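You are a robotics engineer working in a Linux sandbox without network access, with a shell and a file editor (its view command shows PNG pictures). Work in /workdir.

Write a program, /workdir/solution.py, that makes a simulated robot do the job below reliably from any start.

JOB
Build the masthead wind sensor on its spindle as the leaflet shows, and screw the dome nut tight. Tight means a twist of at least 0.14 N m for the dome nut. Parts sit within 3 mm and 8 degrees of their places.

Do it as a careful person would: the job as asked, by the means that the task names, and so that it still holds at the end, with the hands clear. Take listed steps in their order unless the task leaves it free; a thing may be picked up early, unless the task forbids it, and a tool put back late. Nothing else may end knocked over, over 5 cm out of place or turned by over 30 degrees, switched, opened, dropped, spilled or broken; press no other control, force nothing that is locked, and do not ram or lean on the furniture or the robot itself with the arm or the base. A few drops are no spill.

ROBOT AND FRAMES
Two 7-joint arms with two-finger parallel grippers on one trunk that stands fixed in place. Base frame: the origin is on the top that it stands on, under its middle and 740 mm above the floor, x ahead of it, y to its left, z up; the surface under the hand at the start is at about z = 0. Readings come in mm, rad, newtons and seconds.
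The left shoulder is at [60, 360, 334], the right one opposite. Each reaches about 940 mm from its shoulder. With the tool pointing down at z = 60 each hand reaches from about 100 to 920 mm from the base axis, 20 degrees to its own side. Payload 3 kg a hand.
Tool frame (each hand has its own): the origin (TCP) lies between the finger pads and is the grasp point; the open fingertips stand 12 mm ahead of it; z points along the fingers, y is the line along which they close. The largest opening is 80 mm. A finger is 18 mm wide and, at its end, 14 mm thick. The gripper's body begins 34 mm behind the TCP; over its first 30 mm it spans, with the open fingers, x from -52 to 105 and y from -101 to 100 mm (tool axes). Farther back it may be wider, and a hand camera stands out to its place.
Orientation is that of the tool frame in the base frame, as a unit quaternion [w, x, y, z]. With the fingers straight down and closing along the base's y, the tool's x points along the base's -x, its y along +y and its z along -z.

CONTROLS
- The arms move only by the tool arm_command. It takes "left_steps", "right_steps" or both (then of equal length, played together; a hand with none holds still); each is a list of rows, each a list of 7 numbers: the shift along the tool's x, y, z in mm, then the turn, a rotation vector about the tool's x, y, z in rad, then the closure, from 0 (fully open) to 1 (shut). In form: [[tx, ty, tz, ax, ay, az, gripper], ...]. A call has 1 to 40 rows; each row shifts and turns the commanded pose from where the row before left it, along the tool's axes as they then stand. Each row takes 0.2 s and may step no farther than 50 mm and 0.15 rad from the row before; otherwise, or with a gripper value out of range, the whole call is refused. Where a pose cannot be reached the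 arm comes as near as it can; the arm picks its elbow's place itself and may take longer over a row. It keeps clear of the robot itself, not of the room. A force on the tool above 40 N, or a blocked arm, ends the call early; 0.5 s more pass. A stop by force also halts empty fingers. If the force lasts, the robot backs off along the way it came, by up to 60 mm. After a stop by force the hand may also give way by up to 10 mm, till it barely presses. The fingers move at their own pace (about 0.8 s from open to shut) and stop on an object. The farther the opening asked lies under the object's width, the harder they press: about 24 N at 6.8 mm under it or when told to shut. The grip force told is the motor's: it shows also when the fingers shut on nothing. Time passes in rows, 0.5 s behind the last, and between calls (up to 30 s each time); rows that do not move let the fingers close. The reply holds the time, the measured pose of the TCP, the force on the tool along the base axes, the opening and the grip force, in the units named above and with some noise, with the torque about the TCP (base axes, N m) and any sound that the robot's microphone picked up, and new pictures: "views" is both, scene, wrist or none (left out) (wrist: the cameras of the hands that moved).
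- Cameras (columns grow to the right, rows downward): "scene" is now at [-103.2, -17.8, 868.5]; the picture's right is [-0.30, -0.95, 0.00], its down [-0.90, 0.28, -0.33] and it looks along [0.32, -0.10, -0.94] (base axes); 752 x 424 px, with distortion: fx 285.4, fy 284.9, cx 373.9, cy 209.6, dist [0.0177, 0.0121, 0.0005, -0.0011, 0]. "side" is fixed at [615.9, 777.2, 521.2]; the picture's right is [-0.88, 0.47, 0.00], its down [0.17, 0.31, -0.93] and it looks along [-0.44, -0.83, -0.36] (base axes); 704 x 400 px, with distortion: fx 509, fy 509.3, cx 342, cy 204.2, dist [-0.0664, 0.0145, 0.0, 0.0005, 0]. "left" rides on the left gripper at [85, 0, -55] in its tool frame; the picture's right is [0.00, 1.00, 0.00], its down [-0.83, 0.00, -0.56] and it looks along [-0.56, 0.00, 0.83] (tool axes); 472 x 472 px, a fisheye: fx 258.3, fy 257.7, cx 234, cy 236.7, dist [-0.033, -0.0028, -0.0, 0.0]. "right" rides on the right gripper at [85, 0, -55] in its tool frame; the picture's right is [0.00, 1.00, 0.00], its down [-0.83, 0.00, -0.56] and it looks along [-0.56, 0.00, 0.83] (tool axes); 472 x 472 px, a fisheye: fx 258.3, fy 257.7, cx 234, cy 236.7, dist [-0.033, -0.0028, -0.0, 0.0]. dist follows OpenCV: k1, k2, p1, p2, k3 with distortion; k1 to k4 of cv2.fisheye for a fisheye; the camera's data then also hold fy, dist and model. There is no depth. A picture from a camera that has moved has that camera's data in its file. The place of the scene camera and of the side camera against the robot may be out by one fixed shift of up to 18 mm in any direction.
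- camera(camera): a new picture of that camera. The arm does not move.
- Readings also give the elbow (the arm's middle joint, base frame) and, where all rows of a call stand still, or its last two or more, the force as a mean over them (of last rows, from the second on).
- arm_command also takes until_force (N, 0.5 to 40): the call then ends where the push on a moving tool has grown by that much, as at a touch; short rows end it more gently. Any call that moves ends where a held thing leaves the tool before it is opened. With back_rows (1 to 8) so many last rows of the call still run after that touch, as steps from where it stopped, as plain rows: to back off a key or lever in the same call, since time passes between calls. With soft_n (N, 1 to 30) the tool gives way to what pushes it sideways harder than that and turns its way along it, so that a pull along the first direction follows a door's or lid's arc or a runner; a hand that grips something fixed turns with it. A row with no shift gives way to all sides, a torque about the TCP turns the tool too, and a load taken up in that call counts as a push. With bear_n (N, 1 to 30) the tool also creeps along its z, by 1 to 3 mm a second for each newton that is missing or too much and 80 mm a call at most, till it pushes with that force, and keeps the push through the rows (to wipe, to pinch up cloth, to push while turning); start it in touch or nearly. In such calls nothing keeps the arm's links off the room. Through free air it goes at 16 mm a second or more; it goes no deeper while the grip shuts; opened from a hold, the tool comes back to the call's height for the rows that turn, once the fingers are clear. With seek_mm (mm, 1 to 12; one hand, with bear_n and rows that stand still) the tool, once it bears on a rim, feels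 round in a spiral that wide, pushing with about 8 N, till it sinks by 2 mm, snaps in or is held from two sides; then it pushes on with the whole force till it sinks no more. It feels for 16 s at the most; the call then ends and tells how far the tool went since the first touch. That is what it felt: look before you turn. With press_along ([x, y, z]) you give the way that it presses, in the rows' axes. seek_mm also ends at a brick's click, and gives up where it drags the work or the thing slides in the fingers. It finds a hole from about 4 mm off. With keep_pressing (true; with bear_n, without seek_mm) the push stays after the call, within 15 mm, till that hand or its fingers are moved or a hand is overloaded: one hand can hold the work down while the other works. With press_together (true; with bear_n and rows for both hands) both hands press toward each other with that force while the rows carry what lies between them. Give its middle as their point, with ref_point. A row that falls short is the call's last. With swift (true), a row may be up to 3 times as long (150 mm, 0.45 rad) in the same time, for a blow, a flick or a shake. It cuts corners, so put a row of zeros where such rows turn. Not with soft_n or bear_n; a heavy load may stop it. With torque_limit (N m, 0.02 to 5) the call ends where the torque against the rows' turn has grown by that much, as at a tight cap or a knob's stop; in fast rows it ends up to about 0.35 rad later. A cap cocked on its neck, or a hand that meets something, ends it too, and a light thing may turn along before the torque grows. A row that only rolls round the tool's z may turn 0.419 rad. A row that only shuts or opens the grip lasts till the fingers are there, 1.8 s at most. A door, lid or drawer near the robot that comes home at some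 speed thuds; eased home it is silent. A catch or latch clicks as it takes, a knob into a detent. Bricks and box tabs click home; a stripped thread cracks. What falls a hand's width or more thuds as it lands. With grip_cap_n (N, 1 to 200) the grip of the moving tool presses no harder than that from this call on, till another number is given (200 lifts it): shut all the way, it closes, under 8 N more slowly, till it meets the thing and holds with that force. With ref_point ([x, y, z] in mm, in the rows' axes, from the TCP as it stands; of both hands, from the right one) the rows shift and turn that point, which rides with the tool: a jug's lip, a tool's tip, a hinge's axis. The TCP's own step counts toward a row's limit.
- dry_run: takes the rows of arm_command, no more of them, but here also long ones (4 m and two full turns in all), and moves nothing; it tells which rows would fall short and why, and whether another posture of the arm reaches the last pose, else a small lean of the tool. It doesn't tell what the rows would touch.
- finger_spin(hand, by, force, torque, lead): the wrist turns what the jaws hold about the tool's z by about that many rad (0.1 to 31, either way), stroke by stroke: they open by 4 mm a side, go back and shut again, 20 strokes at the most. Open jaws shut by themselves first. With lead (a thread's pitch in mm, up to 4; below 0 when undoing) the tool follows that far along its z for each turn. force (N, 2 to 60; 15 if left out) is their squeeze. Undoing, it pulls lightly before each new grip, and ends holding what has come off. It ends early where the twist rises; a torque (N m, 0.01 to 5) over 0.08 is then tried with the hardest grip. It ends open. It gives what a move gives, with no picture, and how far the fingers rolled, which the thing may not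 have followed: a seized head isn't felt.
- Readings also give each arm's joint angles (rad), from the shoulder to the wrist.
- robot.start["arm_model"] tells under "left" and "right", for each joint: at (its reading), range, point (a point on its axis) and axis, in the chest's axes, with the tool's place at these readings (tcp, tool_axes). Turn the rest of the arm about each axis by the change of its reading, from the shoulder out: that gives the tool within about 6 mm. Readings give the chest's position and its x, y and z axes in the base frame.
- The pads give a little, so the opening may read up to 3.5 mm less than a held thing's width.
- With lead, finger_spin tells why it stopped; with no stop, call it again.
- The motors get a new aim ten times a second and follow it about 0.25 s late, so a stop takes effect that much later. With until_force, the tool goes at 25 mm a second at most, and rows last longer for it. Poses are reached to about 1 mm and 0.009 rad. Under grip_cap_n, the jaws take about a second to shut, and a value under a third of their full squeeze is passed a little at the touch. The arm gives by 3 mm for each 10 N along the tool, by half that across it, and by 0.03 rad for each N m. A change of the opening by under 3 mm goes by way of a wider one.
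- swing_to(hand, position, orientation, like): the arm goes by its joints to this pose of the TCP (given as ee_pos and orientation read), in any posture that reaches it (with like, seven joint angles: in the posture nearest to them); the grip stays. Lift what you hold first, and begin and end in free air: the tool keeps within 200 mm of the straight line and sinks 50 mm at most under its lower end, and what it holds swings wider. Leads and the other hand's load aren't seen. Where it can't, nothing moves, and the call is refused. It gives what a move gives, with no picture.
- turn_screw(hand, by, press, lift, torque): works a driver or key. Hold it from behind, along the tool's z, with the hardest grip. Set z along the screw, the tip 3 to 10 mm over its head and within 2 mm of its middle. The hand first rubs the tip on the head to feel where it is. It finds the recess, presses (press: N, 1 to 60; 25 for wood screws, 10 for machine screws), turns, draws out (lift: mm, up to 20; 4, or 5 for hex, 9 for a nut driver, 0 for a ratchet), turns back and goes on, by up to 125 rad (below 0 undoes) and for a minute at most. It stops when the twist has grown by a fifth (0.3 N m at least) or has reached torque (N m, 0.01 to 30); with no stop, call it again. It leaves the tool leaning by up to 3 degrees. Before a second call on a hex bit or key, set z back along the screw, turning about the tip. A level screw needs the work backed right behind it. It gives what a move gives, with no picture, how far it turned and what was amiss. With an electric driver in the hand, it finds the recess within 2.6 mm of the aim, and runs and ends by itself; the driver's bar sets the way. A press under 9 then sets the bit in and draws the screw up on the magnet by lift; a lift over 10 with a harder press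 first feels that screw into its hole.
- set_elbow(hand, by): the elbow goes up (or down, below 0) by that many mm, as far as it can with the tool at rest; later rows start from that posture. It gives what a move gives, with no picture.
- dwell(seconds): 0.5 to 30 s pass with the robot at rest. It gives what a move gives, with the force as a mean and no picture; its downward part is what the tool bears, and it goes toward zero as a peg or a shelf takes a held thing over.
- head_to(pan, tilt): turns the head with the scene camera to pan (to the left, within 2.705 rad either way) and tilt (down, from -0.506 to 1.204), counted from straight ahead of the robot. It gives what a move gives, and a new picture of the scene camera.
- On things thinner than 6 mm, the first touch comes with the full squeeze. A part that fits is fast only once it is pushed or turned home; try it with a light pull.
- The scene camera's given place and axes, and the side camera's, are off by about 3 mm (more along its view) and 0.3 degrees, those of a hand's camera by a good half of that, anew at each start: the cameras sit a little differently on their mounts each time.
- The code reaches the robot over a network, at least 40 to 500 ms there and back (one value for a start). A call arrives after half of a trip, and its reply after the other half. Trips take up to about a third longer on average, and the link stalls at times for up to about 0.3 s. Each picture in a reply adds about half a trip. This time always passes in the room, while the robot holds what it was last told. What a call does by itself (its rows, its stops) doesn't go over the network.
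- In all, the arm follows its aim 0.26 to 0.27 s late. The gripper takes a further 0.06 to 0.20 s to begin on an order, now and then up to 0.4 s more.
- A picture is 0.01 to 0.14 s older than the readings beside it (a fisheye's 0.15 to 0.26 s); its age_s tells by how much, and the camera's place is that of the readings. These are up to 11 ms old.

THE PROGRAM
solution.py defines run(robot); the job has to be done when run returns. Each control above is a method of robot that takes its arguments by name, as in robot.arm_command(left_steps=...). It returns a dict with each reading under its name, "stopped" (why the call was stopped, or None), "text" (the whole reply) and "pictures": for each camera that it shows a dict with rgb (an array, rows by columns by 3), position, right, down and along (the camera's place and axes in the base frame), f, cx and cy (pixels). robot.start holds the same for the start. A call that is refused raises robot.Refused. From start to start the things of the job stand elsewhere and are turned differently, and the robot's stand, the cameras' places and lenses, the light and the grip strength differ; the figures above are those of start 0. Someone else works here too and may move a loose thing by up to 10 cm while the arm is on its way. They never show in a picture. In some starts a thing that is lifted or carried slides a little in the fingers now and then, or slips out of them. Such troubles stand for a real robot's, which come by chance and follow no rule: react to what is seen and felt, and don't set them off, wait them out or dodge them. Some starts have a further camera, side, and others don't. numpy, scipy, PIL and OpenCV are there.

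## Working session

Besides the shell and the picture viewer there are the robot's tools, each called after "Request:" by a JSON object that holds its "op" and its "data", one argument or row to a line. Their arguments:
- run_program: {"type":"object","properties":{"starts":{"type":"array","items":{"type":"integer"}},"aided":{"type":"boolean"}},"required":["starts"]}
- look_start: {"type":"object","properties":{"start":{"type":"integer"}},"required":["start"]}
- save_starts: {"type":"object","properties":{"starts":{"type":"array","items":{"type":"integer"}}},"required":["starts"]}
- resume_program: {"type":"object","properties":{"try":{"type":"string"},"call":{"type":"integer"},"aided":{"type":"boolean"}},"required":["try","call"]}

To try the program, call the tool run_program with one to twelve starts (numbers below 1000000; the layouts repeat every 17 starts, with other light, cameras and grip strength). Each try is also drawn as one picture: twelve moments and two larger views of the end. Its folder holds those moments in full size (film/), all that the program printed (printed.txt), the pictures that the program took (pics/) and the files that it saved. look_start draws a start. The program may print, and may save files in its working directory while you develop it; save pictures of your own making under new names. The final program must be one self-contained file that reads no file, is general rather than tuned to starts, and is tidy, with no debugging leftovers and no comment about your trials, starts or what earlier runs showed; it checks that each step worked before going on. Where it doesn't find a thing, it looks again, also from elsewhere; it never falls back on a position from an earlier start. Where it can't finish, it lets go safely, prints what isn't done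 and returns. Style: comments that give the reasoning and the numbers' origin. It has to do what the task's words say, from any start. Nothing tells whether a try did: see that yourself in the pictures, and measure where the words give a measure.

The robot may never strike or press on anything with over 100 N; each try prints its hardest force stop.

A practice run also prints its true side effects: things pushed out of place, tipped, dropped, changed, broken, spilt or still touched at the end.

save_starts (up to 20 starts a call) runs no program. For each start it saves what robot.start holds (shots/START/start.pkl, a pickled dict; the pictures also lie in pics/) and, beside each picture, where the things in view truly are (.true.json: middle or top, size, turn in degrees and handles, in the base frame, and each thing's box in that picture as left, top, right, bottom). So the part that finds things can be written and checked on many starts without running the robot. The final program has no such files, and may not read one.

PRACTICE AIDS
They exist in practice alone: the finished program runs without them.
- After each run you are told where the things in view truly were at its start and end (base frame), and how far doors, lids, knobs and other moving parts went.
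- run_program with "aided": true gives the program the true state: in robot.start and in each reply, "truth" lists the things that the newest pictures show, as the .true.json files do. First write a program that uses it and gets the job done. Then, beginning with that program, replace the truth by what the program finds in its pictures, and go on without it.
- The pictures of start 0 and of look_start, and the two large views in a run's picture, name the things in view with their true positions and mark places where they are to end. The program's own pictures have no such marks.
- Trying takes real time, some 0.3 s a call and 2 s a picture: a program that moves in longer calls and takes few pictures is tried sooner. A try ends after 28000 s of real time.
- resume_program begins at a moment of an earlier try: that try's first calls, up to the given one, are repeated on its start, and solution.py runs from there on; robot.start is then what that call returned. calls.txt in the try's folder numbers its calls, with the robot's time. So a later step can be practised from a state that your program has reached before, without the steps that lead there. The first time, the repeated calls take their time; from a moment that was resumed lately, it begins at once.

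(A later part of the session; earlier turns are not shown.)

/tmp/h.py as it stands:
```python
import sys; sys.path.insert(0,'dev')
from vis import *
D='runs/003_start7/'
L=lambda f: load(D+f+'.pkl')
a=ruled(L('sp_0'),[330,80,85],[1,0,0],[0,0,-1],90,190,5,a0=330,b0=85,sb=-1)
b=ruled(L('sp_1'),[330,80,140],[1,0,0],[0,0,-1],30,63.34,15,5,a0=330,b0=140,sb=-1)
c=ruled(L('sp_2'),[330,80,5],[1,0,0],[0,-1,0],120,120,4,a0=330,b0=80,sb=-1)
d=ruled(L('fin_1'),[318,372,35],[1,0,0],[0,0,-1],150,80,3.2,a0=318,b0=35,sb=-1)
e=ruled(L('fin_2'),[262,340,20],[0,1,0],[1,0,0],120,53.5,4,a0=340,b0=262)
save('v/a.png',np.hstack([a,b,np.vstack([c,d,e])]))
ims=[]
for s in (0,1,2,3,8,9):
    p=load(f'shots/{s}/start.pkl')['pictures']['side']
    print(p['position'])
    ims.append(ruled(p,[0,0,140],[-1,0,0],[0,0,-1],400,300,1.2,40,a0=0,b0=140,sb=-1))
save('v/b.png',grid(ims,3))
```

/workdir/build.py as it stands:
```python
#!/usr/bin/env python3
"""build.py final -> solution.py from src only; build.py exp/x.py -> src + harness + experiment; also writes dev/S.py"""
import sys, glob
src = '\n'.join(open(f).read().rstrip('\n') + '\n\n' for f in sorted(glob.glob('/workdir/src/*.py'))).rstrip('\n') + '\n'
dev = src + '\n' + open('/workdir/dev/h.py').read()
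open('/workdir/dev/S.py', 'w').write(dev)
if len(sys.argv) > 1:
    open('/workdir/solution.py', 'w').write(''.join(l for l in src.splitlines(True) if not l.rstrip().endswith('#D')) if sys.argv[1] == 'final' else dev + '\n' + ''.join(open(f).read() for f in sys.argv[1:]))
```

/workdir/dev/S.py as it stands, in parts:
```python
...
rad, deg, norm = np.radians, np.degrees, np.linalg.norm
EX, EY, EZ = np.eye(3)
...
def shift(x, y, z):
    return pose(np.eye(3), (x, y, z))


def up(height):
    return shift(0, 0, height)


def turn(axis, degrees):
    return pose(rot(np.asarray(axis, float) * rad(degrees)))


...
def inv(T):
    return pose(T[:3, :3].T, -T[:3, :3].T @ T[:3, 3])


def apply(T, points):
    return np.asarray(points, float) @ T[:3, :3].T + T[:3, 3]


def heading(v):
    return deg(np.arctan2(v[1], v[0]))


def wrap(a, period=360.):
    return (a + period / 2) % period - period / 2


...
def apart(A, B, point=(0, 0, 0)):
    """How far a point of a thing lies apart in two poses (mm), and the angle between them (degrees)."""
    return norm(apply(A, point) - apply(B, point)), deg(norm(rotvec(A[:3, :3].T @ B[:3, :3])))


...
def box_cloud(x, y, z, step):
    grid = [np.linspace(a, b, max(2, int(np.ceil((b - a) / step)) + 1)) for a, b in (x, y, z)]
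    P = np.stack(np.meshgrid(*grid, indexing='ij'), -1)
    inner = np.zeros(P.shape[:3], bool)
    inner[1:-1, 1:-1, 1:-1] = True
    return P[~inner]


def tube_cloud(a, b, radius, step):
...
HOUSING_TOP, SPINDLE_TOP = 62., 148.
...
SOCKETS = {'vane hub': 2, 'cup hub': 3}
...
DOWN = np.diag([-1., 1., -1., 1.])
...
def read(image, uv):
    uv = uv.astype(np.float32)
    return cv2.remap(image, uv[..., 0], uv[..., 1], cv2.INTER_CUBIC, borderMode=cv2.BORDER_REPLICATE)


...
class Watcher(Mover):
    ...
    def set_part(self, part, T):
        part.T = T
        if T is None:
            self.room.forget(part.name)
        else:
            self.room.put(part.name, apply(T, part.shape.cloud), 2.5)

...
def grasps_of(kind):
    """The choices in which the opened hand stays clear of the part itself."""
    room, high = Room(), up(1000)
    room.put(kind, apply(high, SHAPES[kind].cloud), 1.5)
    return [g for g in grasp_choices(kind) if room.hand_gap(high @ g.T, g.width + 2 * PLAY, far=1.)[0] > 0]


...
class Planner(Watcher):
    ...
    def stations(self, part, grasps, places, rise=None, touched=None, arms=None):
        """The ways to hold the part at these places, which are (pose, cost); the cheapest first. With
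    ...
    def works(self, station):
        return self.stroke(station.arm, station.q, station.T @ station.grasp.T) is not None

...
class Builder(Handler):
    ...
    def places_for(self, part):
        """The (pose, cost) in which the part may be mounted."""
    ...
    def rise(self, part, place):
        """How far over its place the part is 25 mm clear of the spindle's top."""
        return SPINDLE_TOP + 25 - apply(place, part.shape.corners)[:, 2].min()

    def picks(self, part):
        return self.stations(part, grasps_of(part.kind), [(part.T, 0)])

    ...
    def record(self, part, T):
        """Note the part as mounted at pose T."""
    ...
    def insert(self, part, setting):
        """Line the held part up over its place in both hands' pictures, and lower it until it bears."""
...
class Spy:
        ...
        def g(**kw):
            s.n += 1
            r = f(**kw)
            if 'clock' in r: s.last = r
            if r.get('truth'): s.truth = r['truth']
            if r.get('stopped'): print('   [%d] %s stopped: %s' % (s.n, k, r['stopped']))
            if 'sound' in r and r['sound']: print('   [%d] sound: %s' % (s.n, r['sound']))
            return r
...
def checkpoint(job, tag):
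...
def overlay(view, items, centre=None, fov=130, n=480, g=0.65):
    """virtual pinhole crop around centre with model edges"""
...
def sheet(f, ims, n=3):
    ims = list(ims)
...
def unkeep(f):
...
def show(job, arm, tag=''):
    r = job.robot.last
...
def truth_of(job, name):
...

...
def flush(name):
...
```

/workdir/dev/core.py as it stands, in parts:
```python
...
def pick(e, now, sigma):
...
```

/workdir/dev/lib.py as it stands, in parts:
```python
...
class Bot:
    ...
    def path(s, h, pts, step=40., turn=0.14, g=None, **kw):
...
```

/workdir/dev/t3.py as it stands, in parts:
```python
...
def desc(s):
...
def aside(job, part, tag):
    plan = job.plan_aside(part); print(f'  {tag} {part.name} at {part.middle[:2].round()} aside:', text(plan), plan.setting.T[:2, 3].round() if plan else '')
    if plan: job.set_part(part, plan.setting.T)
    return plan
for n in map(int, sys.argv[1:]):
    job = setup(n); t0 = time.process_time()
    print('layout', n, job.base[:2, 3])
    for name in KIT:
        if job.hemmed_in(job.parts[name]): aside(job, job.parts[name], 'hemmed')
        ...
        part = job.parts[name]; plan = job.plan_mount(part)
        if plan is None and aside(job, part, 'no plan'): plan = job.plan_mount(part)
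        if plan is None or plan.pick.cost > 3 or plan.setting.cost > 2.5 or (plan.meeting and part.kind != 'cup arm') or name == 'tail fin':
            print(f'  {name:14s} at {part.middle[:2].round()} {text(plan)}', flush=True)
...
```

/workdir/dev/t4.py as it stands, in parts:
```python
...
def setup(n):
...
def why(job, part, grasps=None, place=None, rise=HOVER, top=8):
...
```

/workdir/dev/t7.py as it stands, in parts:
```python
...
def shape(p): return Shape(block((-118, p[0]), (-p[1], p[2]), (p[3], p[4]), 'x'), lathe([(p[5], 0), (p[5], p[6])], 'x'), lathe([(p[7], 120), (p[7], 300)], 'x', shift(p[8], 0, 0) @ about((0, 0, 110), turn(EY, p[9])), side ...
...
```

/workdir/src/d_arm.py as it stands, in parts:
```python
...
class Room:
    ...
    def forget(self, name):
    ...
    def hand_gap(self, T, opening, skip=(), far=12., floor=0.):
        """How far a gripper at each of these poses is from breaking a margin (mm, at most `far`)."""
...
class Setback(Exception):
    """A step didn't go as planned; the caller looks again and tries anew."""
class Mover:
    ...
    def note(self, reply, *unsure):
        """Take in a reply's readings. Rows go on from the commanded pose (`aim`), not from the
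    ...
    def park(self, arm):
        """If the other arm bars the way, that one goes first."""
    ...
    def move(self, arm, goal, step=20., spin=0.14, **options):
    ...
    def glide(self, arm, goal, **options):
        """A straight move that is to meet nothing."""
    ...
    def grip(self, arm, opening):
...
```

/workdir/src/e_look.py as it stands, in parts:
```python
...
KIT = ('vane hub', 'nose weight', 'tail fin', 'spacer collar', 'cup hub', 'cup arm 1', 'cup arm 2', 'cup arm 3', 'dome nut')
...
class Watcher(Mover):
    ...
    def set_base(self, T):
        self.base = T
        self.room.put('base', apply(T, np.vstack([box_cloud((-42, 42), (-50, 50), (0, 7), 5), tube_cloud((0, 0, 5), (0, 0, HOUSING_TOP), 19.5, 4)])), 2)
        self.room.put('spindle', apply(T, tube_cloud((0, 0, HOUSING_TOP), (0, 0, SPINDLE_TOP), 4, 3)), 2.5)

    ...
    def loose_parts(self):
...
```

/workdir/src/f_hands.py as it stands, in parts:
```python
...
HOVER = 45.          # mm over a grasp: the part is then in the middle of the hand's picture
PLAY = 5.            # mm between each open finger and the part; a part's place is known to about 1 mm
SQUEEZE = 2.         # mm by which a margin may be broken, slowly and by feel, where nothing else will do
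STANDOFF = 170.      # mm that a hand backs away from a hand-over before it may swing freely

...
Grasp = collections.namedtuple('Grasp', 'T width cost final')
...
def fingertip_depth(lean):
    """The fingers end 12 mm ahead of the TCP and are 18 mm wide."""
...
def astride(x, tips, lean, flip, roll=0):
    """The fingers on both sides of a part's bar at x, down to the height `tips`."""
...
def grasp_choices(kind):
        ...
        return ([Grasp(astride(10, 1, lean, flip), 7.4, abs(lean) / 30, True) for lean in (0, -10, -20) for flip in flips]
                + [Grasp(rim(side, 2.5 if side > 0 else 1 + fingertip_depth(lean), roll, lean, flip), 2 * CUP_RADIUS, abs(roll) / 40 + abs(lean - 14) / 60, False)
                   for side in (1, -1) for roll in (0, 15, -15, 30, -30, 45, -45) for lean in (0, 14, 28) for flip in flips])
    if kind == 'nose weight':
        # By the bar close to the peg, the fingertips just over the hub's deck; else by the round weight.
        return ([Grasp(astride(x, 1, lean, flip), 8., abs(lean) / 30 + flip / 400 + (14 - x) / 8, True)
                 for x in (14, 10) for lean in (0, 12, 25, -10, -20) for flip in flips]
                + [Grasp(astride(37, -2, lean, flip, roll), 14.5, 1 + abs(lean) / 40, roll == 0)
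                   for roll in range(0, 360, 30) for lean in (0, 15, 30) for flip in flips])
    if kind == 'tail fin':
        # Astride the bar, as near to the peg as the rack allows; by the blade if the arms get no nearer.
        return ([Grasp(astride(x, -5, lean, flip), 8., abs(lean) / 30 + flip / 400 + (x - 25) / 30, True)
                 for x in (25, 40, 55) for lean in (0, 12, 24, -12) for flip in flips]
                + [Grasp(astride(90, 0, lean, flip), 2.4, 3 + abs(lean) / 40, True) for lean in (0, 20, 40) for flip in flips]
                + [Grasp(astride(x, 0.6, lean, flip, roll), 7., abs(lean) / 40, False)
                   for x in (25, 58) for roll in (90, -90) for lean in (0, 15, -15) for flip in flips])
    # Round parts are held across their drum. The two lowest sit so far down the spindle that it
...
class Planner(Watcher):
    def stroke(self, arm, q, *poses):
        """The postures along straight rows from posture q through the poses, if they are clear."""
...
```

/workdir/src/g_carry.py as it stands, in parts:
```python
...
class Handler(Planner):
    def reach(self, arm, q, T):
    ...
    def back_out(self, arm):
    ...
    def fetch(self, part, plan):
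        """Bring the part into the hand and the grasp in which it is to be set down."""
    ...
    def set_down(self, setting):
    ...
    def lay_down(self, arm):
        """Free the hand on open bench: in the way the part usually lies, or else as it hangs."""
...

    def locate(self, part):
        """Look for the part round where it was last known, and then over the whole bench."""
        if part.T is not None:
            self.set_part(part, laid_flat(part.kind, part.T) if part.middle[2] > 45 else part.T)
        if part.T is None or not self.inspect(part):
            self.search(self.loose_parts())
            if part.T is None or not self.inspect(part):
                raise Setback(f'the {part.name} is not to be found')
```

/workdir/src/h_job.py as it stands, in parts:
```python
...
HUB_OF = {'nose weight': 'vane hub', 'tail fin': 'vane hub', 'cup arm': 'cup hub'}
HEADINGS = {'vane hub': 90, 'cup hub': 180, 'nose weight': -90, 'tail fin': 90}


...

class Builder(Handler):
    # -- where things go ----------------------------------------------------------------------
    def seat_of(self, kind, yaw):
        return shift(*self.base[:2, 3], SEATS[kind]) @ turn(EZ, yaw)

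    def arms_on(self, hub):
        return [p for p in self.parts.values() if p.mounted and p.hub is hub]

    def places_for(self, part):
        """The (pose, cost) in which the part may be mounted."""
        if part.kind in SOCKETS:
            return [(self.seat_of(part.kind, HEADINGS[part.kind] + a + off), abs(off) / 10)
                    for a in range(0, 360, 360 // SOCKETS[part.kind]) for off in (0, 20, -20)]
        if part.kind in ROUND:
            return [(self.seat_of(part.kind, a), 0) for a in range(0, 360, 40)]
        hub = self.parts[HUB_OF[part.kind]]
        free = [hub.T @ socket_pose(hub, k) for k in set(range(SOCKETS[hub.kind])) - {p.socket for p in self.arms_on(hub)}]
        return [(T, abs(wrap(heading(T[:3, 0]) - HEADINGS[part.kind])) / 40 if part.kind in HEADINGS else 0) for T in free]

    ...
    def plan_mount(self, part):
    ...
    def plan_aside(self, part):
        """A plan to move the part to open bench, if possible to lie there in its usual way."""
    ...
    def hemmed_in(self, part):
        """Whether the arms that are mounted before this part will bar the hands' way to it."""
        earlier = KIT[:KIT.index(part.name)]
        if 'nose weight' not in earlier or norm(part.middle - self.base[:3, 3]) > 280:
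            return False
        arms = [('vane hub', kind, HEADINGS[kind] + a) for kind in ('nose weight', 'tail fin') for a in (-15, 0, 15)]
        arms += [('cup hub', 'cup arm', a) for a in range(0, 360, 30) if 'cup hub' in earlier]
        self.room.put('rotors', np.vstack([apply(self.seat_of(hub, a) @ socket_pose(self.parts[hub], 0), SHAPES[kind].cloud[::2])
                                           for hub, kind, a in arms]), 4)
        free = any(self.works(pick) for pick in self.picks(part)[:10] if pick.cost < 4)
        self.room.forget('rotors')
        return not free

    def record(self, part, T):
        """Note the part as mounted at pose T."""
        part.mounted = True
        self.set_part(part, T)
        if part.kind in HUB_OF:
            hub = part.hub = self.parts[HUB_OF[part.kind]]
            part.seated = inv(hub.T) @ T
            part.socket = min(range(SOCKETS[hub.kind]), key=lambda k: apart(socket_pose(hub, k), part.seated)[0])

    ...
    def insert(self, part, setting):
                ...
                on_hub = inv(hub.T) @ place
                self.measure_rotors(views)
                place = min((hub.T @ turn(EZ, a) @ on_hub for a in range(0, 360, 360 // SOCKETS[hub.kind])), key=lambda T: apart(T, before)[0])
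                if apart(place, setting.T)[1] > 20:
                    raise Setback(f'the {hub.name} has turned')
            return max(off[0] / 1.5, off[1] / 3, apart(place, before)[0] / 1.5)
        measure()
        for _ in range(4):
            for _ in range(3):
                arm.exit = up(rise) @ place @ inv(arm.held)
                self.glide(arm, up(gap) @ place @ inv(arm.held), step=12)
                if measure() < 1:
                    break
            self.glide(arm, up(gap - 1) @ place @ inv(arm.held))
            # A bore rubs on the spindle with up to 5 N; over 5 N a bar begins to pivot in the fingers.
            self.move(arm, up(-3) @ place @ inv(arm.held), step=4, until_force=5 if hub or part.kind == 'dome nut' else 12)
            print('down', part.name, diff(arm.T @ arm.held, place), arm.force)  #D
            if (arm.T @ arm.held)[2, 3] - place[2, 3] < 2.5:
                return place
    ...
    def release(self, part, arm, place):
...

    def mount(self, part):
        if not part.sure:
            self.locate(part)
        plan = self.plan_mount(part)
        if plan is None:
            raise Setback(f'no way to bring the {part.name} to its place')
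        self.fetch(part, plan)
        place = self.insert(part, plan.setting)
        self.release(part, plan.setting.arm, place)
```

```bash
cd /workdir && python3 - <<'E' | cut -c1-220
import sys; sys.path.insert(0,'/workdir/dev')
from t4 import *
job=setup(14)
for n in ('vane hub','nose weight'):
    p=job.parts[n]; job.record(p, min(job.places_for(p),key=lambda x:x[1])[0])
p=job.parts['tail fin']; pl=job.places_for(p); print([(T[:3,3],c) for T,c in pl])
f=lambda s: f'{s.arm.name[0]} {s.cost:.1f} x{s.grasp.T[0,3]:.0f} z{s.grasp.T[0,2]:.2f} f{s.grasp.T[0,0]:.0f} {job.works(s)}'
print([f(s) for s in job.picks(p)])
print([f(s) for s in job.stations(p,[g for g in grasps_of(p.kind) if g.final],pl,job.rise(p,pl[0][0]),'vane hub')])
d=unkeep('/workdir/runs/021_start38/insp_noseweight.pkl'); job=setup(4); p=job.parts['nose weight']; job.set_part(p,d['T']); print(d['T']); why(job,p)
sheet('/workdir/v/a.png',[overlay(v,[(p.shape,p.T)],None,200) for v in d['vs']])
E
```

```text
[(array([270. , 143.7,  82.7]), np.float64(0.0))]
['l 2.3 x55 z0.00 f-1 True', 'l 2.3 x40 z0.00 f1 True', 'l 2.7 x55 z0.00 f1 True', 'l 3.4 x25 z0.00 f1 False', 'l 4.2 x100 z-0.64 f-1 True', 'l 4.5 x90 z0.00 f1 True', 'l 4.7 x90 z0.00 f-1 True', 'l 4.8 x94 z-0.34 f-1 Tr
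['r 0.7 x25 z0.00 f-1 True', 'r 1.1 x26 z-0.21 f-1 True', 'r 1.3 x40 z0.00 f-1 True', 'l 1.9 x25 z0.00 f-1 True', 'r 2.1 x39 z0.21 f-1 True', 'r 2.1 x41 z-0.21 f-1 True', 'r 2.6 x24 z0.21 f-1 True', 'r 2.7 x55 z0.00 f1 T
[[  0.79   0.25  -0.56 207.66]
 [  0.53   0.18   0.83  24.29]
 [  0.31  -0.95   0.01   5.33]
 [  0.     0.     0.     1.  ]]
nose weight 26 Counter({'stand': 12, 'spindle': 10, 'base': 4})
  gap -5.7 base z=[ 0.28 -0.39 -0.88] x=[-0.89 -0.44 -0.08] final=False
  gap -5.7 base z=[ 0.28 -0.39 -0.88] x=[0.89 0.44 0.08] final=False
  gap -6.4 base z=[ 0.25  0.18 -0.95] x=[-0.79 -0.53 -0.31] final=False
  gap -6.4 base z=[ 0.25  0.18 -0.95] x=[0.79 0.53 0.31] final=False
  gap -16.8 spindle z=[ 0.04 -0.49 -0.87] x=[-0.93 -0.33  0.15] final=False
  gap -16.8 spindle z=[ 0.04 -0.49 -0.87] x=[ 0.93  0.33 -0.15] final=False
  gap -17.8 spindle z=[ 0.04  0.04 -1.  ] x=[-0.83 -0.56 -0.05] final=False
  gap -17.8 spindle z=[ 0.04  0.04 -1.  ] x=[0.83 0.56 0.05] final=False
```

View /workdir/v/a.png

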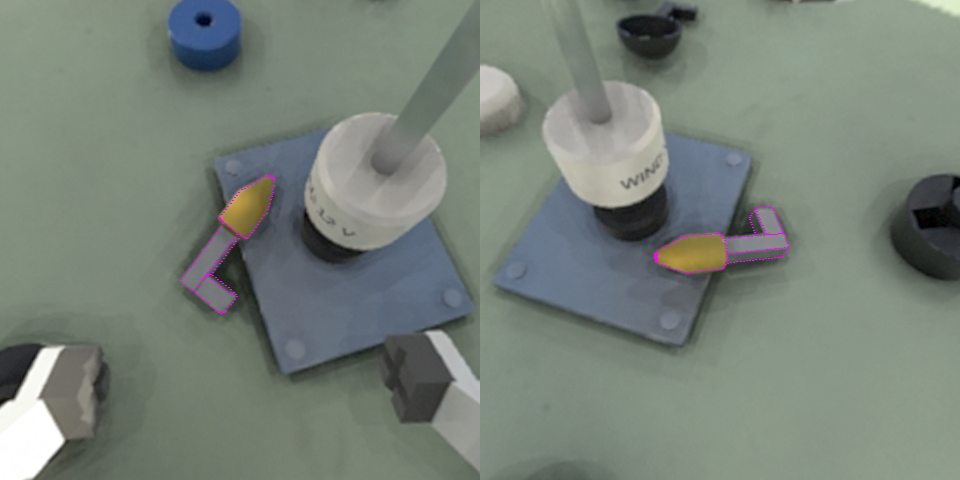

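```bash
cd /workdir && python3 - <<'E'
p='src/e_look.py'; s=open(p).read()
s=s.replace("box_cloud((-42, 42), (-50, 50), (0, 7), 5), tube_cloud((0, 0, 5), (0, 0, HOUSING_TOP), 19.5, 4)])), 2)",
 "box_cloud((-42, 42), (-50, 50), (0, 5.2), 5), tube_cloud((0, 0, 5), (0, 0, HOUSING_TOP), 19.5, 4)])), 2.5)")
open(p,'w').write(s)
p='src/f_hands.py'; s=open(p).read()
s=s.replace('''                   for roll in range(0, 360, 30) for lean in (0, 15, 30) for flip in flips])''','''                   for roll in range(0, 360, 30) for lean in (0, 15, 30, -20) for flip in flips]
                + [Grasp(astride(16, 0.6, lean, flip, roll), 7.2, 1 + abs(lean) / 40, False)
                   for roll in (90, -90, 70, -70, 110, -110) for lean in (0, -15, -30) for flip in flips])''')
s+='''
    def plan_shove(self, part):
        """Where no grasp fits, the fingertips can still push the part toward open bench.
        Returns the station behind the part and the shift of the push, or None."""
        cloud, middle = apply(part.T, part.shape.cloud), part.middle * (1, 1, 0)
        _, margins, tree = self.room.cloud((part.name,))

        def room(points):
            d, j = tree.query(points)
            return (d - margins[j]).min()
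        starts = []
        for a in range(0, 360, 15):
            frame = shift(*middle) @ turn(EZ, a)
            if all(room(cloud + d * frame[:3, 0]) > min(room(cloud), 1) - 1 for d in (8, 20, 40, SHOVE)):
                local = apply(inv(frame), cloud)
                behind = local[np.abs(local[:, 1]) < 24, 0].min() - 17
                cost = max(0, 110 - room(middle[None] + SHOVE * frame[:3, 0] + 20 * EZ)) / 12
                starts += [(frame @ shift(behind, 0, h), cost + h / 5) for h in (0, 5)]      # on the bench, or on the base plate
        holds = [Grasp(turn(EZ, skew) @ up(1.5 + fingertip_depth(lean)) @ turn(EY, lean) @ turn(EZ, flip) @ DOWN, 0., abs(skew) / 40 + abs(lean) / 60, False)
                 for skew in (0, 25, -25) for lean in (0, 18, 32, -25) for flip in (0, 180)]
        for start in self.stations(part, holds, starts, HOVER)[:30]:
            push, tool = shift(*start.T[:3, 0] * (SHOVE + 8)), start.T @ start.grasp.T
            way = [up(h) @ shift(*push[:3, 3] * share) @ tool for share, h in ((0, 0), (0.3, 0), (0.6, 0), (1, 0), (1, HOVER / 2), (1, HOVER))]
            if self.room.hand_gap(np.array(way), 2 * PLAY, (part.name,)).min() > -SQUEEZE and self.stroke(start.arm, start.q, *way) is not None:
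                return start, push
        return None
'''
s=s.replace("STANDOFF = 170.","SHOVE = 60.          # mm that a part is pushed: more than the fingers need beside it\nSTANDOFF = 170.")
open(p,'w').write(s)

p='src/g_carry.py'; s=open(p).read()
s=s.replace('''    def locate(self, part):''','''    def shove(self, part, start, push):
        arm, tool = start.arm, start.T @ start.grasp.T
        self.park(arm.other)
        self.grip(arm, 2 * PLAY)
        self.reach(arm, start.q, start.away @ tool)
        arm.exit, part.sure = arm.aim, False
        self.move(arm, tool, step=5, until_force=5)
        if apart(arm.T, tool)[0] > 2.5:
            arm.shunned.append(start.q)
            raise Setback(f'the fingers did not get behind the {part.name}')
        self.move(arm, push @ tool, step=5, until_force=8)
        self.set_part(part, shift(*(arm.T - tool)[:2, 3], 0) @ part.T)
        arm.exit = start.away @ arm.aim
        self.back_out(arm)

    def locate(self, part):''')
open(p,'w').write(s)

p='src/h_job.py'; s=open(p).read()
s=s.replace("HEADINGS = {'vane hub': 90, 'cup hub': 180, 'nose weight': -90, 'tail fin': 90}\n","")
s=s.replace('''class Builder(Handler):
''','''class Builder(Handler):
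    def __init__(self, robot):
        super().__init__(robot)
        self.headings = {'vane hub': 90, 'cup hub': 180}        # of the fin, and of one cup arm

''')
s=s.replace('''            return [(self.seat_of(part.kind, HEADINGS[part.kind] + a + off), abs(off) / 10)
                    for a in range(0, 360, 360 // SOCKETS[part.kind]) for off in (0, 20, -20)]''','''            return [(self.seat_of(part.kind, self.headings[part.kind] + a), 0) for a in range(0, 360, 360 // SOCKETS[part.kind])]''')
s=s.replace('''        return [(T, abs(wrap(heading(T[:3, 0]) - HEADINGS[part.kind])) / 40 if part.kind in HEADINGS else 0) for T in free]''','''        if part.kind == 'nose weight':
            free = [max(free, key=lambda T: abs(wrap(heading(T[:3, 0]) - self.headings[hub.kind])))]
        return [(T, 0) for T in free]''')
s=s.replace('''        arms = [('vane hub', kind, HEADINGS[kind] + a) for kind in ('nose weight', 'tail fin') for a in (-15, 0, 15)]''','''        arms = [('vane hub', kind, self.headings['vane hub'] + a + off) for kind, a in (('nose weight', 180), ('tail fin', 0)) for off in (-15, 0, 15)]''')
s=s.replace('''    def record(self, part, T):''','''    def choose_heading(self):
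        """The vane turns freely. It is built as the leaflet has it, unless no hand could bring the
        long fin from its rack into a socket on that side."""
        hub, nose, fin = (self.parts[name] for name in KIT[:3])
        lie, wish = (hub.T, nose.T), self.headings['vane hub']
        for off in (0, -20, 20, -40, 40, -70, 70, 180, -110, 110, 0):
            self.headings['vane hub'] = wish + off
            for part in (hub, nose):
                self.record(part, self.places_for(part)[0][0])
            plan = self.plan_mount(fin)
            for part, T in zip((hub, nose), lie):
                part.mounted = False
                self.set_part(part, T)
            if plan:
                break

    def record(self, part, T):''')
old=s[s.index("    def mount(self, part):"):]
new='''    def make_way(self, part):
        """The part can't be mounted from where it lies: move it, or the neighbour that bars the way."""
        mover, plan = part, self.plan_aside(part)
        near = [p for p in self.loose_parts() if p is not part and p.T is not None and norm(p.middle - part.middle) < 130]
        for other in sorted(near, key=lambda p: norm(p.middle - part.middle)) if plan is None else ():
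            self.room.forget(other.name)
            bars = any(map(self.works, self.picks(part)[:10]))
            self.set_part(other, other.T)
            mover, plan = other, self.plan_aside(other) if bars else None
            if plan:
                break
        if plan:
            self.fetch(mover, plan)
            return self.set_down(plan.setting)
        plan = self.plan_shove(part) if part.kind != 'tail fin' else None
        if plan is None:
            raise Setback(f'no hand gets at the {part.name}')
        self.shove(part, *plan)

    def clear(self, part):
        """One step toward having the part where it can be taken up in its turn. True once it is."""
        if not part.sure:
            self.locate(part)
        if not self.hemmed_in(part):
            return True
        self.make_way(part)
        return False

    def mount(self, part):
        """One step toward mounting the part. True once it is mounted."""
        if not part.sure:
            self.locate(part)
        plan = self.plan_mount(part)
        if plan is None:
            self.make_way(part)
            return False
        print('plan', part.name, plan.pick.arm.name, round(plan.pick.cost, 1), plan.setting.arm.name, round(plan.setting.cost, 1))  #D
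        self.fetch(part, plan)
        arm, place = plan.setting.arm, self.insert(part, plan.setting)
        if part.kind == 'dome nut':
            self.robot.last and checkpoint(self, 'nut_on')  #D
            self.screw(arm, part)
        else:
            self.release(part, arm, place)
        return True

    # -- the nut ------------------------------------------------------------------------------
    def screw(self, arm, nut):
        self.park(arm.other)
        arm.part = None
        for _ in range(10):
            reply = self.note(self.robot.finger_spin(hand=arm.name, by=6.3, force=15, torque=0.2, lead=1.25), arm)
            show(self, arm, 'spin'); print(reply['fingers rolled'], truth_of(self, 'dome nut'), truth_of(self, 'cup hub'), truth_of(self, 'vane hub'))  #D
            arm.closure = 1 - arm.opening / 80
            self.glide(arm, shift(*self.base[:2, 3], max(arm.T[2, 3], 156)) @ turn(EZ, heading(-arm.T[:3, 0])) @ DOWN)
            if reply['stopped']:
                break
        self.record(nut, self.seat_of(nut.kind, 0))

    # -- the whole job ------------------------------------------------------------------------
    def recover(self):
        """Get both hands out of tight places, and free them."""
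        for arm in sorted(self.arms, key=lambda a: a.part is not None):
            arm.claim = None
            if arm.exit is not None:
                if arm.part is None:
                    self.grip(arm, max(arm.opening, min(arm.width + 2 * PLAY, 80 * (1 - arm.closure) + 2 * PLAY)))
                goal, arm.exit = arm.exit, None
                self.move(arm, goal, step=8)
        for arm in self.arms:
            if arm.part:
                self.lay_down(arm)

    def persist(self, step, *args, tries=10):
        """Repeat the step until it returns true. After a setback, things are put in order first."""
        why = None
        for _ in range(tries):
            try:
                if why:
                    self.recover()
                    why = None
                if step(*args):
                    return
            except (Setback, self.robot.Refused) as setback:
                why = setback
                print(f'Setback: {why}.')
        raise Setback(why or 'too many steps')

    def build(self):
        self.persist(self.survey, tries=2)
        self.robot.last and checkpoint(self, 'survey')  #D
        self.prepare()
        self.assemble()

    def prepare(self):
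        for name in KIT[:3]:
            if not self.parts[name].sure:
                self.persist(lambda: self.locate(self.parts[name]) or True, tries=3)
        self.choose_heading()
        for part in self.parts.values():
            self.persist(self.clear, part, tries=6)
        self.robot.last and (checkpoint(self, 'prepared'), flush('prepared'))  #D

    def assemble(self):
        for part in self.loose_parts():
            self.persist(self.mount, part)
            self.robot.last and (checkpoint(self, part.name.replace(' ', '')), flush(part.name.replace(' ', '')))  #D
'''
s=s.replace(old,new)
open(p,'w').write(s)
s=open('dev/t3.py').read()
s=s.replace("    if plan: job.set_part(part, plan.setting.T)\n","    if plan: job.set_part(part, plan.setting.T)\n    else:\n        plan = job.plan_shove(part); print('    shove', plan and (desc(plan[0]), plan[1][:2, 3]))\n        if plan: job.set_part(part, shift(*plan[1][:3, 3] * 0.8) @ part.T)\n")
s=s.replace("    print('layout', n, job.base[:2, 3])\n","    if n == 4: job.set_part(job.parts['nose weight'], unkeep('/workdir/runs/021_start38/insp_noseweight.pkl')['T'])\n    job.choose_heading(); print('layout', n, job.base[:2, 3], job.headings['vane hub'])\n")
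s=s.replace("        if plan is None and aside(job, part, 'no plan'): plan = job.plan_mount(part)\n","        for _ in range(3):\n            if plan is None and aside(job, part, 'no plan'): plan = job.plan_mount(part)\n").replace(" or name == 'tail fin'","")
open('dev/t3.py','w').write(s)
E
python3 build.py; export OMP_NUM_THREADS=1 OPENBLAS_NUM_THREADS=1; (python3 dev/t3.py 0 4 > v/p1.txt 2>&1 & python3 dev/t3.py 13 14 > v/p2.txt 2>&1; wait); cat v/p1.txt v/p2.txt
```

```text
layout 0 [220. -20.] 90
  tail fin       at [218. 272.] r3.1(lean 14 x41) r2.4(lean 12 x41)
  cpu 45
layout 4 [270.  30.] 90
  hemmed spacer collar at [245. 153.] aside: l1.1(lean 42 x0) l1.1(lean 42 x0) [470. 270.]
  no plan nose weight at [228.  35.] aside: l5.5(lean 18 x16) l4.6(lean 6 x16) [464. 418.]
  no plan nose weight at [440. 420.] aside: l1.2(lean 6 x16) l4.6(lean 6 x16) [464. 418.]
  no plan nose weight at [440. 420.] aside: l1.2(lean 6 x16) l4.6(lean 6 x16) [464. 418.]
  nose weight    at [440. 420.] NO PLAN
  tail fin       at [268. 322.] l2.7(lean 2 x55) l2.5(lean 0 x55)
  no plan cup arm 2 at [ 221. -264.] aside: NO PLAN 
    shove None
  no plan cup arm 2 at [ 221. -264.] aside: NO PLAN 
    shove None
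  no plan cup arm 2 at [ 221. -264.] aside: NO PLAN 
    shove None
  cup arm 2      at [ 221. -264.] NO PLAN
  cpu 121
layout 13 [320.  30.] 90
  hemmed cup arm 1 at [247. -54.] aside: r0.5(lean 2 x43) r1.2(lean 2 x43) [ 422. -263.]
  hemmed dome nut at [296. 115.] aside: r0.7(lean 0 x0) r1.5(lean 0 x0) [ 530. -360.]
  no plan nose weight at [127. 237.] aside: NO PLAN 
    shove None
  no plan nose weight at [127. 237.] aside: NO PLAN 
    shove None
  no plan nose weight at [127. 237.] aside: NO PLAN 
    shove None
  nose weight    at [127. 237.] NO PLAN
  cpu 86
layout 14 [270. 130.] 70
  hemmed cup arm 3 at [416.  81.] aside: r4.9(lean 22 x43) r5.0(lean 22 x43) [ 381. -266.]
  no plan nose weight at [311. 112.] aside: r3.3(lean 4 x6) r3.2(lean 4 x6) [ 571. -259.]
  tail fin       at [268. 422.] l2.7(lean 2 x55) l3.4(lean 0 x55)
  cup hub        at [157. 241.] l3.5(lean 35 x0) l1.3(lean 35 x0)
  cup arm 2      at [ 186. -252.] l3.8(lean 22 x43) r1.0(lean 10 x8) meet [ 276. -202.  195.] 2.1
  cpu 69
```

```bash
cd /workdir && ls && wc -l src/*.py dev/*.py exp/*.py && cat build.py
```

```text
build.py
dev
exp
pics
runs
shots
solution.py
src
start0
v
   104 src/a_geom.py
   172 src/b_shapes.py
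   256 src/c_sight.py
   368 src/d_arm.py
   239 src/e_look.py
   201 src/f_hands.py
   140 src/g_carry.py
   308 src/h_job.py
  1915 dev/S.py
    24 dev/aid.py
    56 dev/bundle.py
    29 dev/col.py
   131 dev/core.py
    33 dev/dims.py
    23 dev/e1.py
    40 dev/e2.py
    26 dev/e3.py
    16 dev/fake.py
   114 dev/h.py
    56 dev/kin.py
    82 dev/lib.py
   228 dev/plan.py
     5 dev/sv.py
    12 dev/t1.py
    17 dev/t2.py
    27 dev/t3.py
    40 dev/t4.py
    16 dev/t5.py
    28 dev/t6.py
    15 dev/t7.py
    56 dev/vis.py
    14 exp/common.py
    54 exp/x1.py
    19 exp/x10.py
    22 exp/x11.py
    23 exp/x12.py
    21 exp/x2.py
     7 exp/x3.py
    19 exp/x4.py
    23 exp/x5.py
    38 exp/x6.py
     8 exp/x7.py
    21 exp/x8.py
    14 exp/x9.py
  5060 total
#!/usr/bin/env python3
"""build.py final -> solution.py from src only; build.py exp/x.py -> src + harness + experiment; also writes dev/S.py"""
import sys, glob
src = '\n'.join(open(f).read().rstrip('\n') + '\n\n' for f in sorted(glob.glob('/workdir/src/*.py'))).rstrip('\n') + '\n'
dev = src + '\n' + open('/workdir/dev/h.py').read()
open('/workdir/dev/S.py', 'w').write(dev)
if len(sys.argv) > 1:
    open('/workdir/solution.py', 'w').write(''.join(l for l in src.splitlines(True) if not l.rstrip().endswith('#D')) if sys.argv[1] == 'final' else dev + '\n' + ''.join(open(f).read() for f in sys.argv[1:]))
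```

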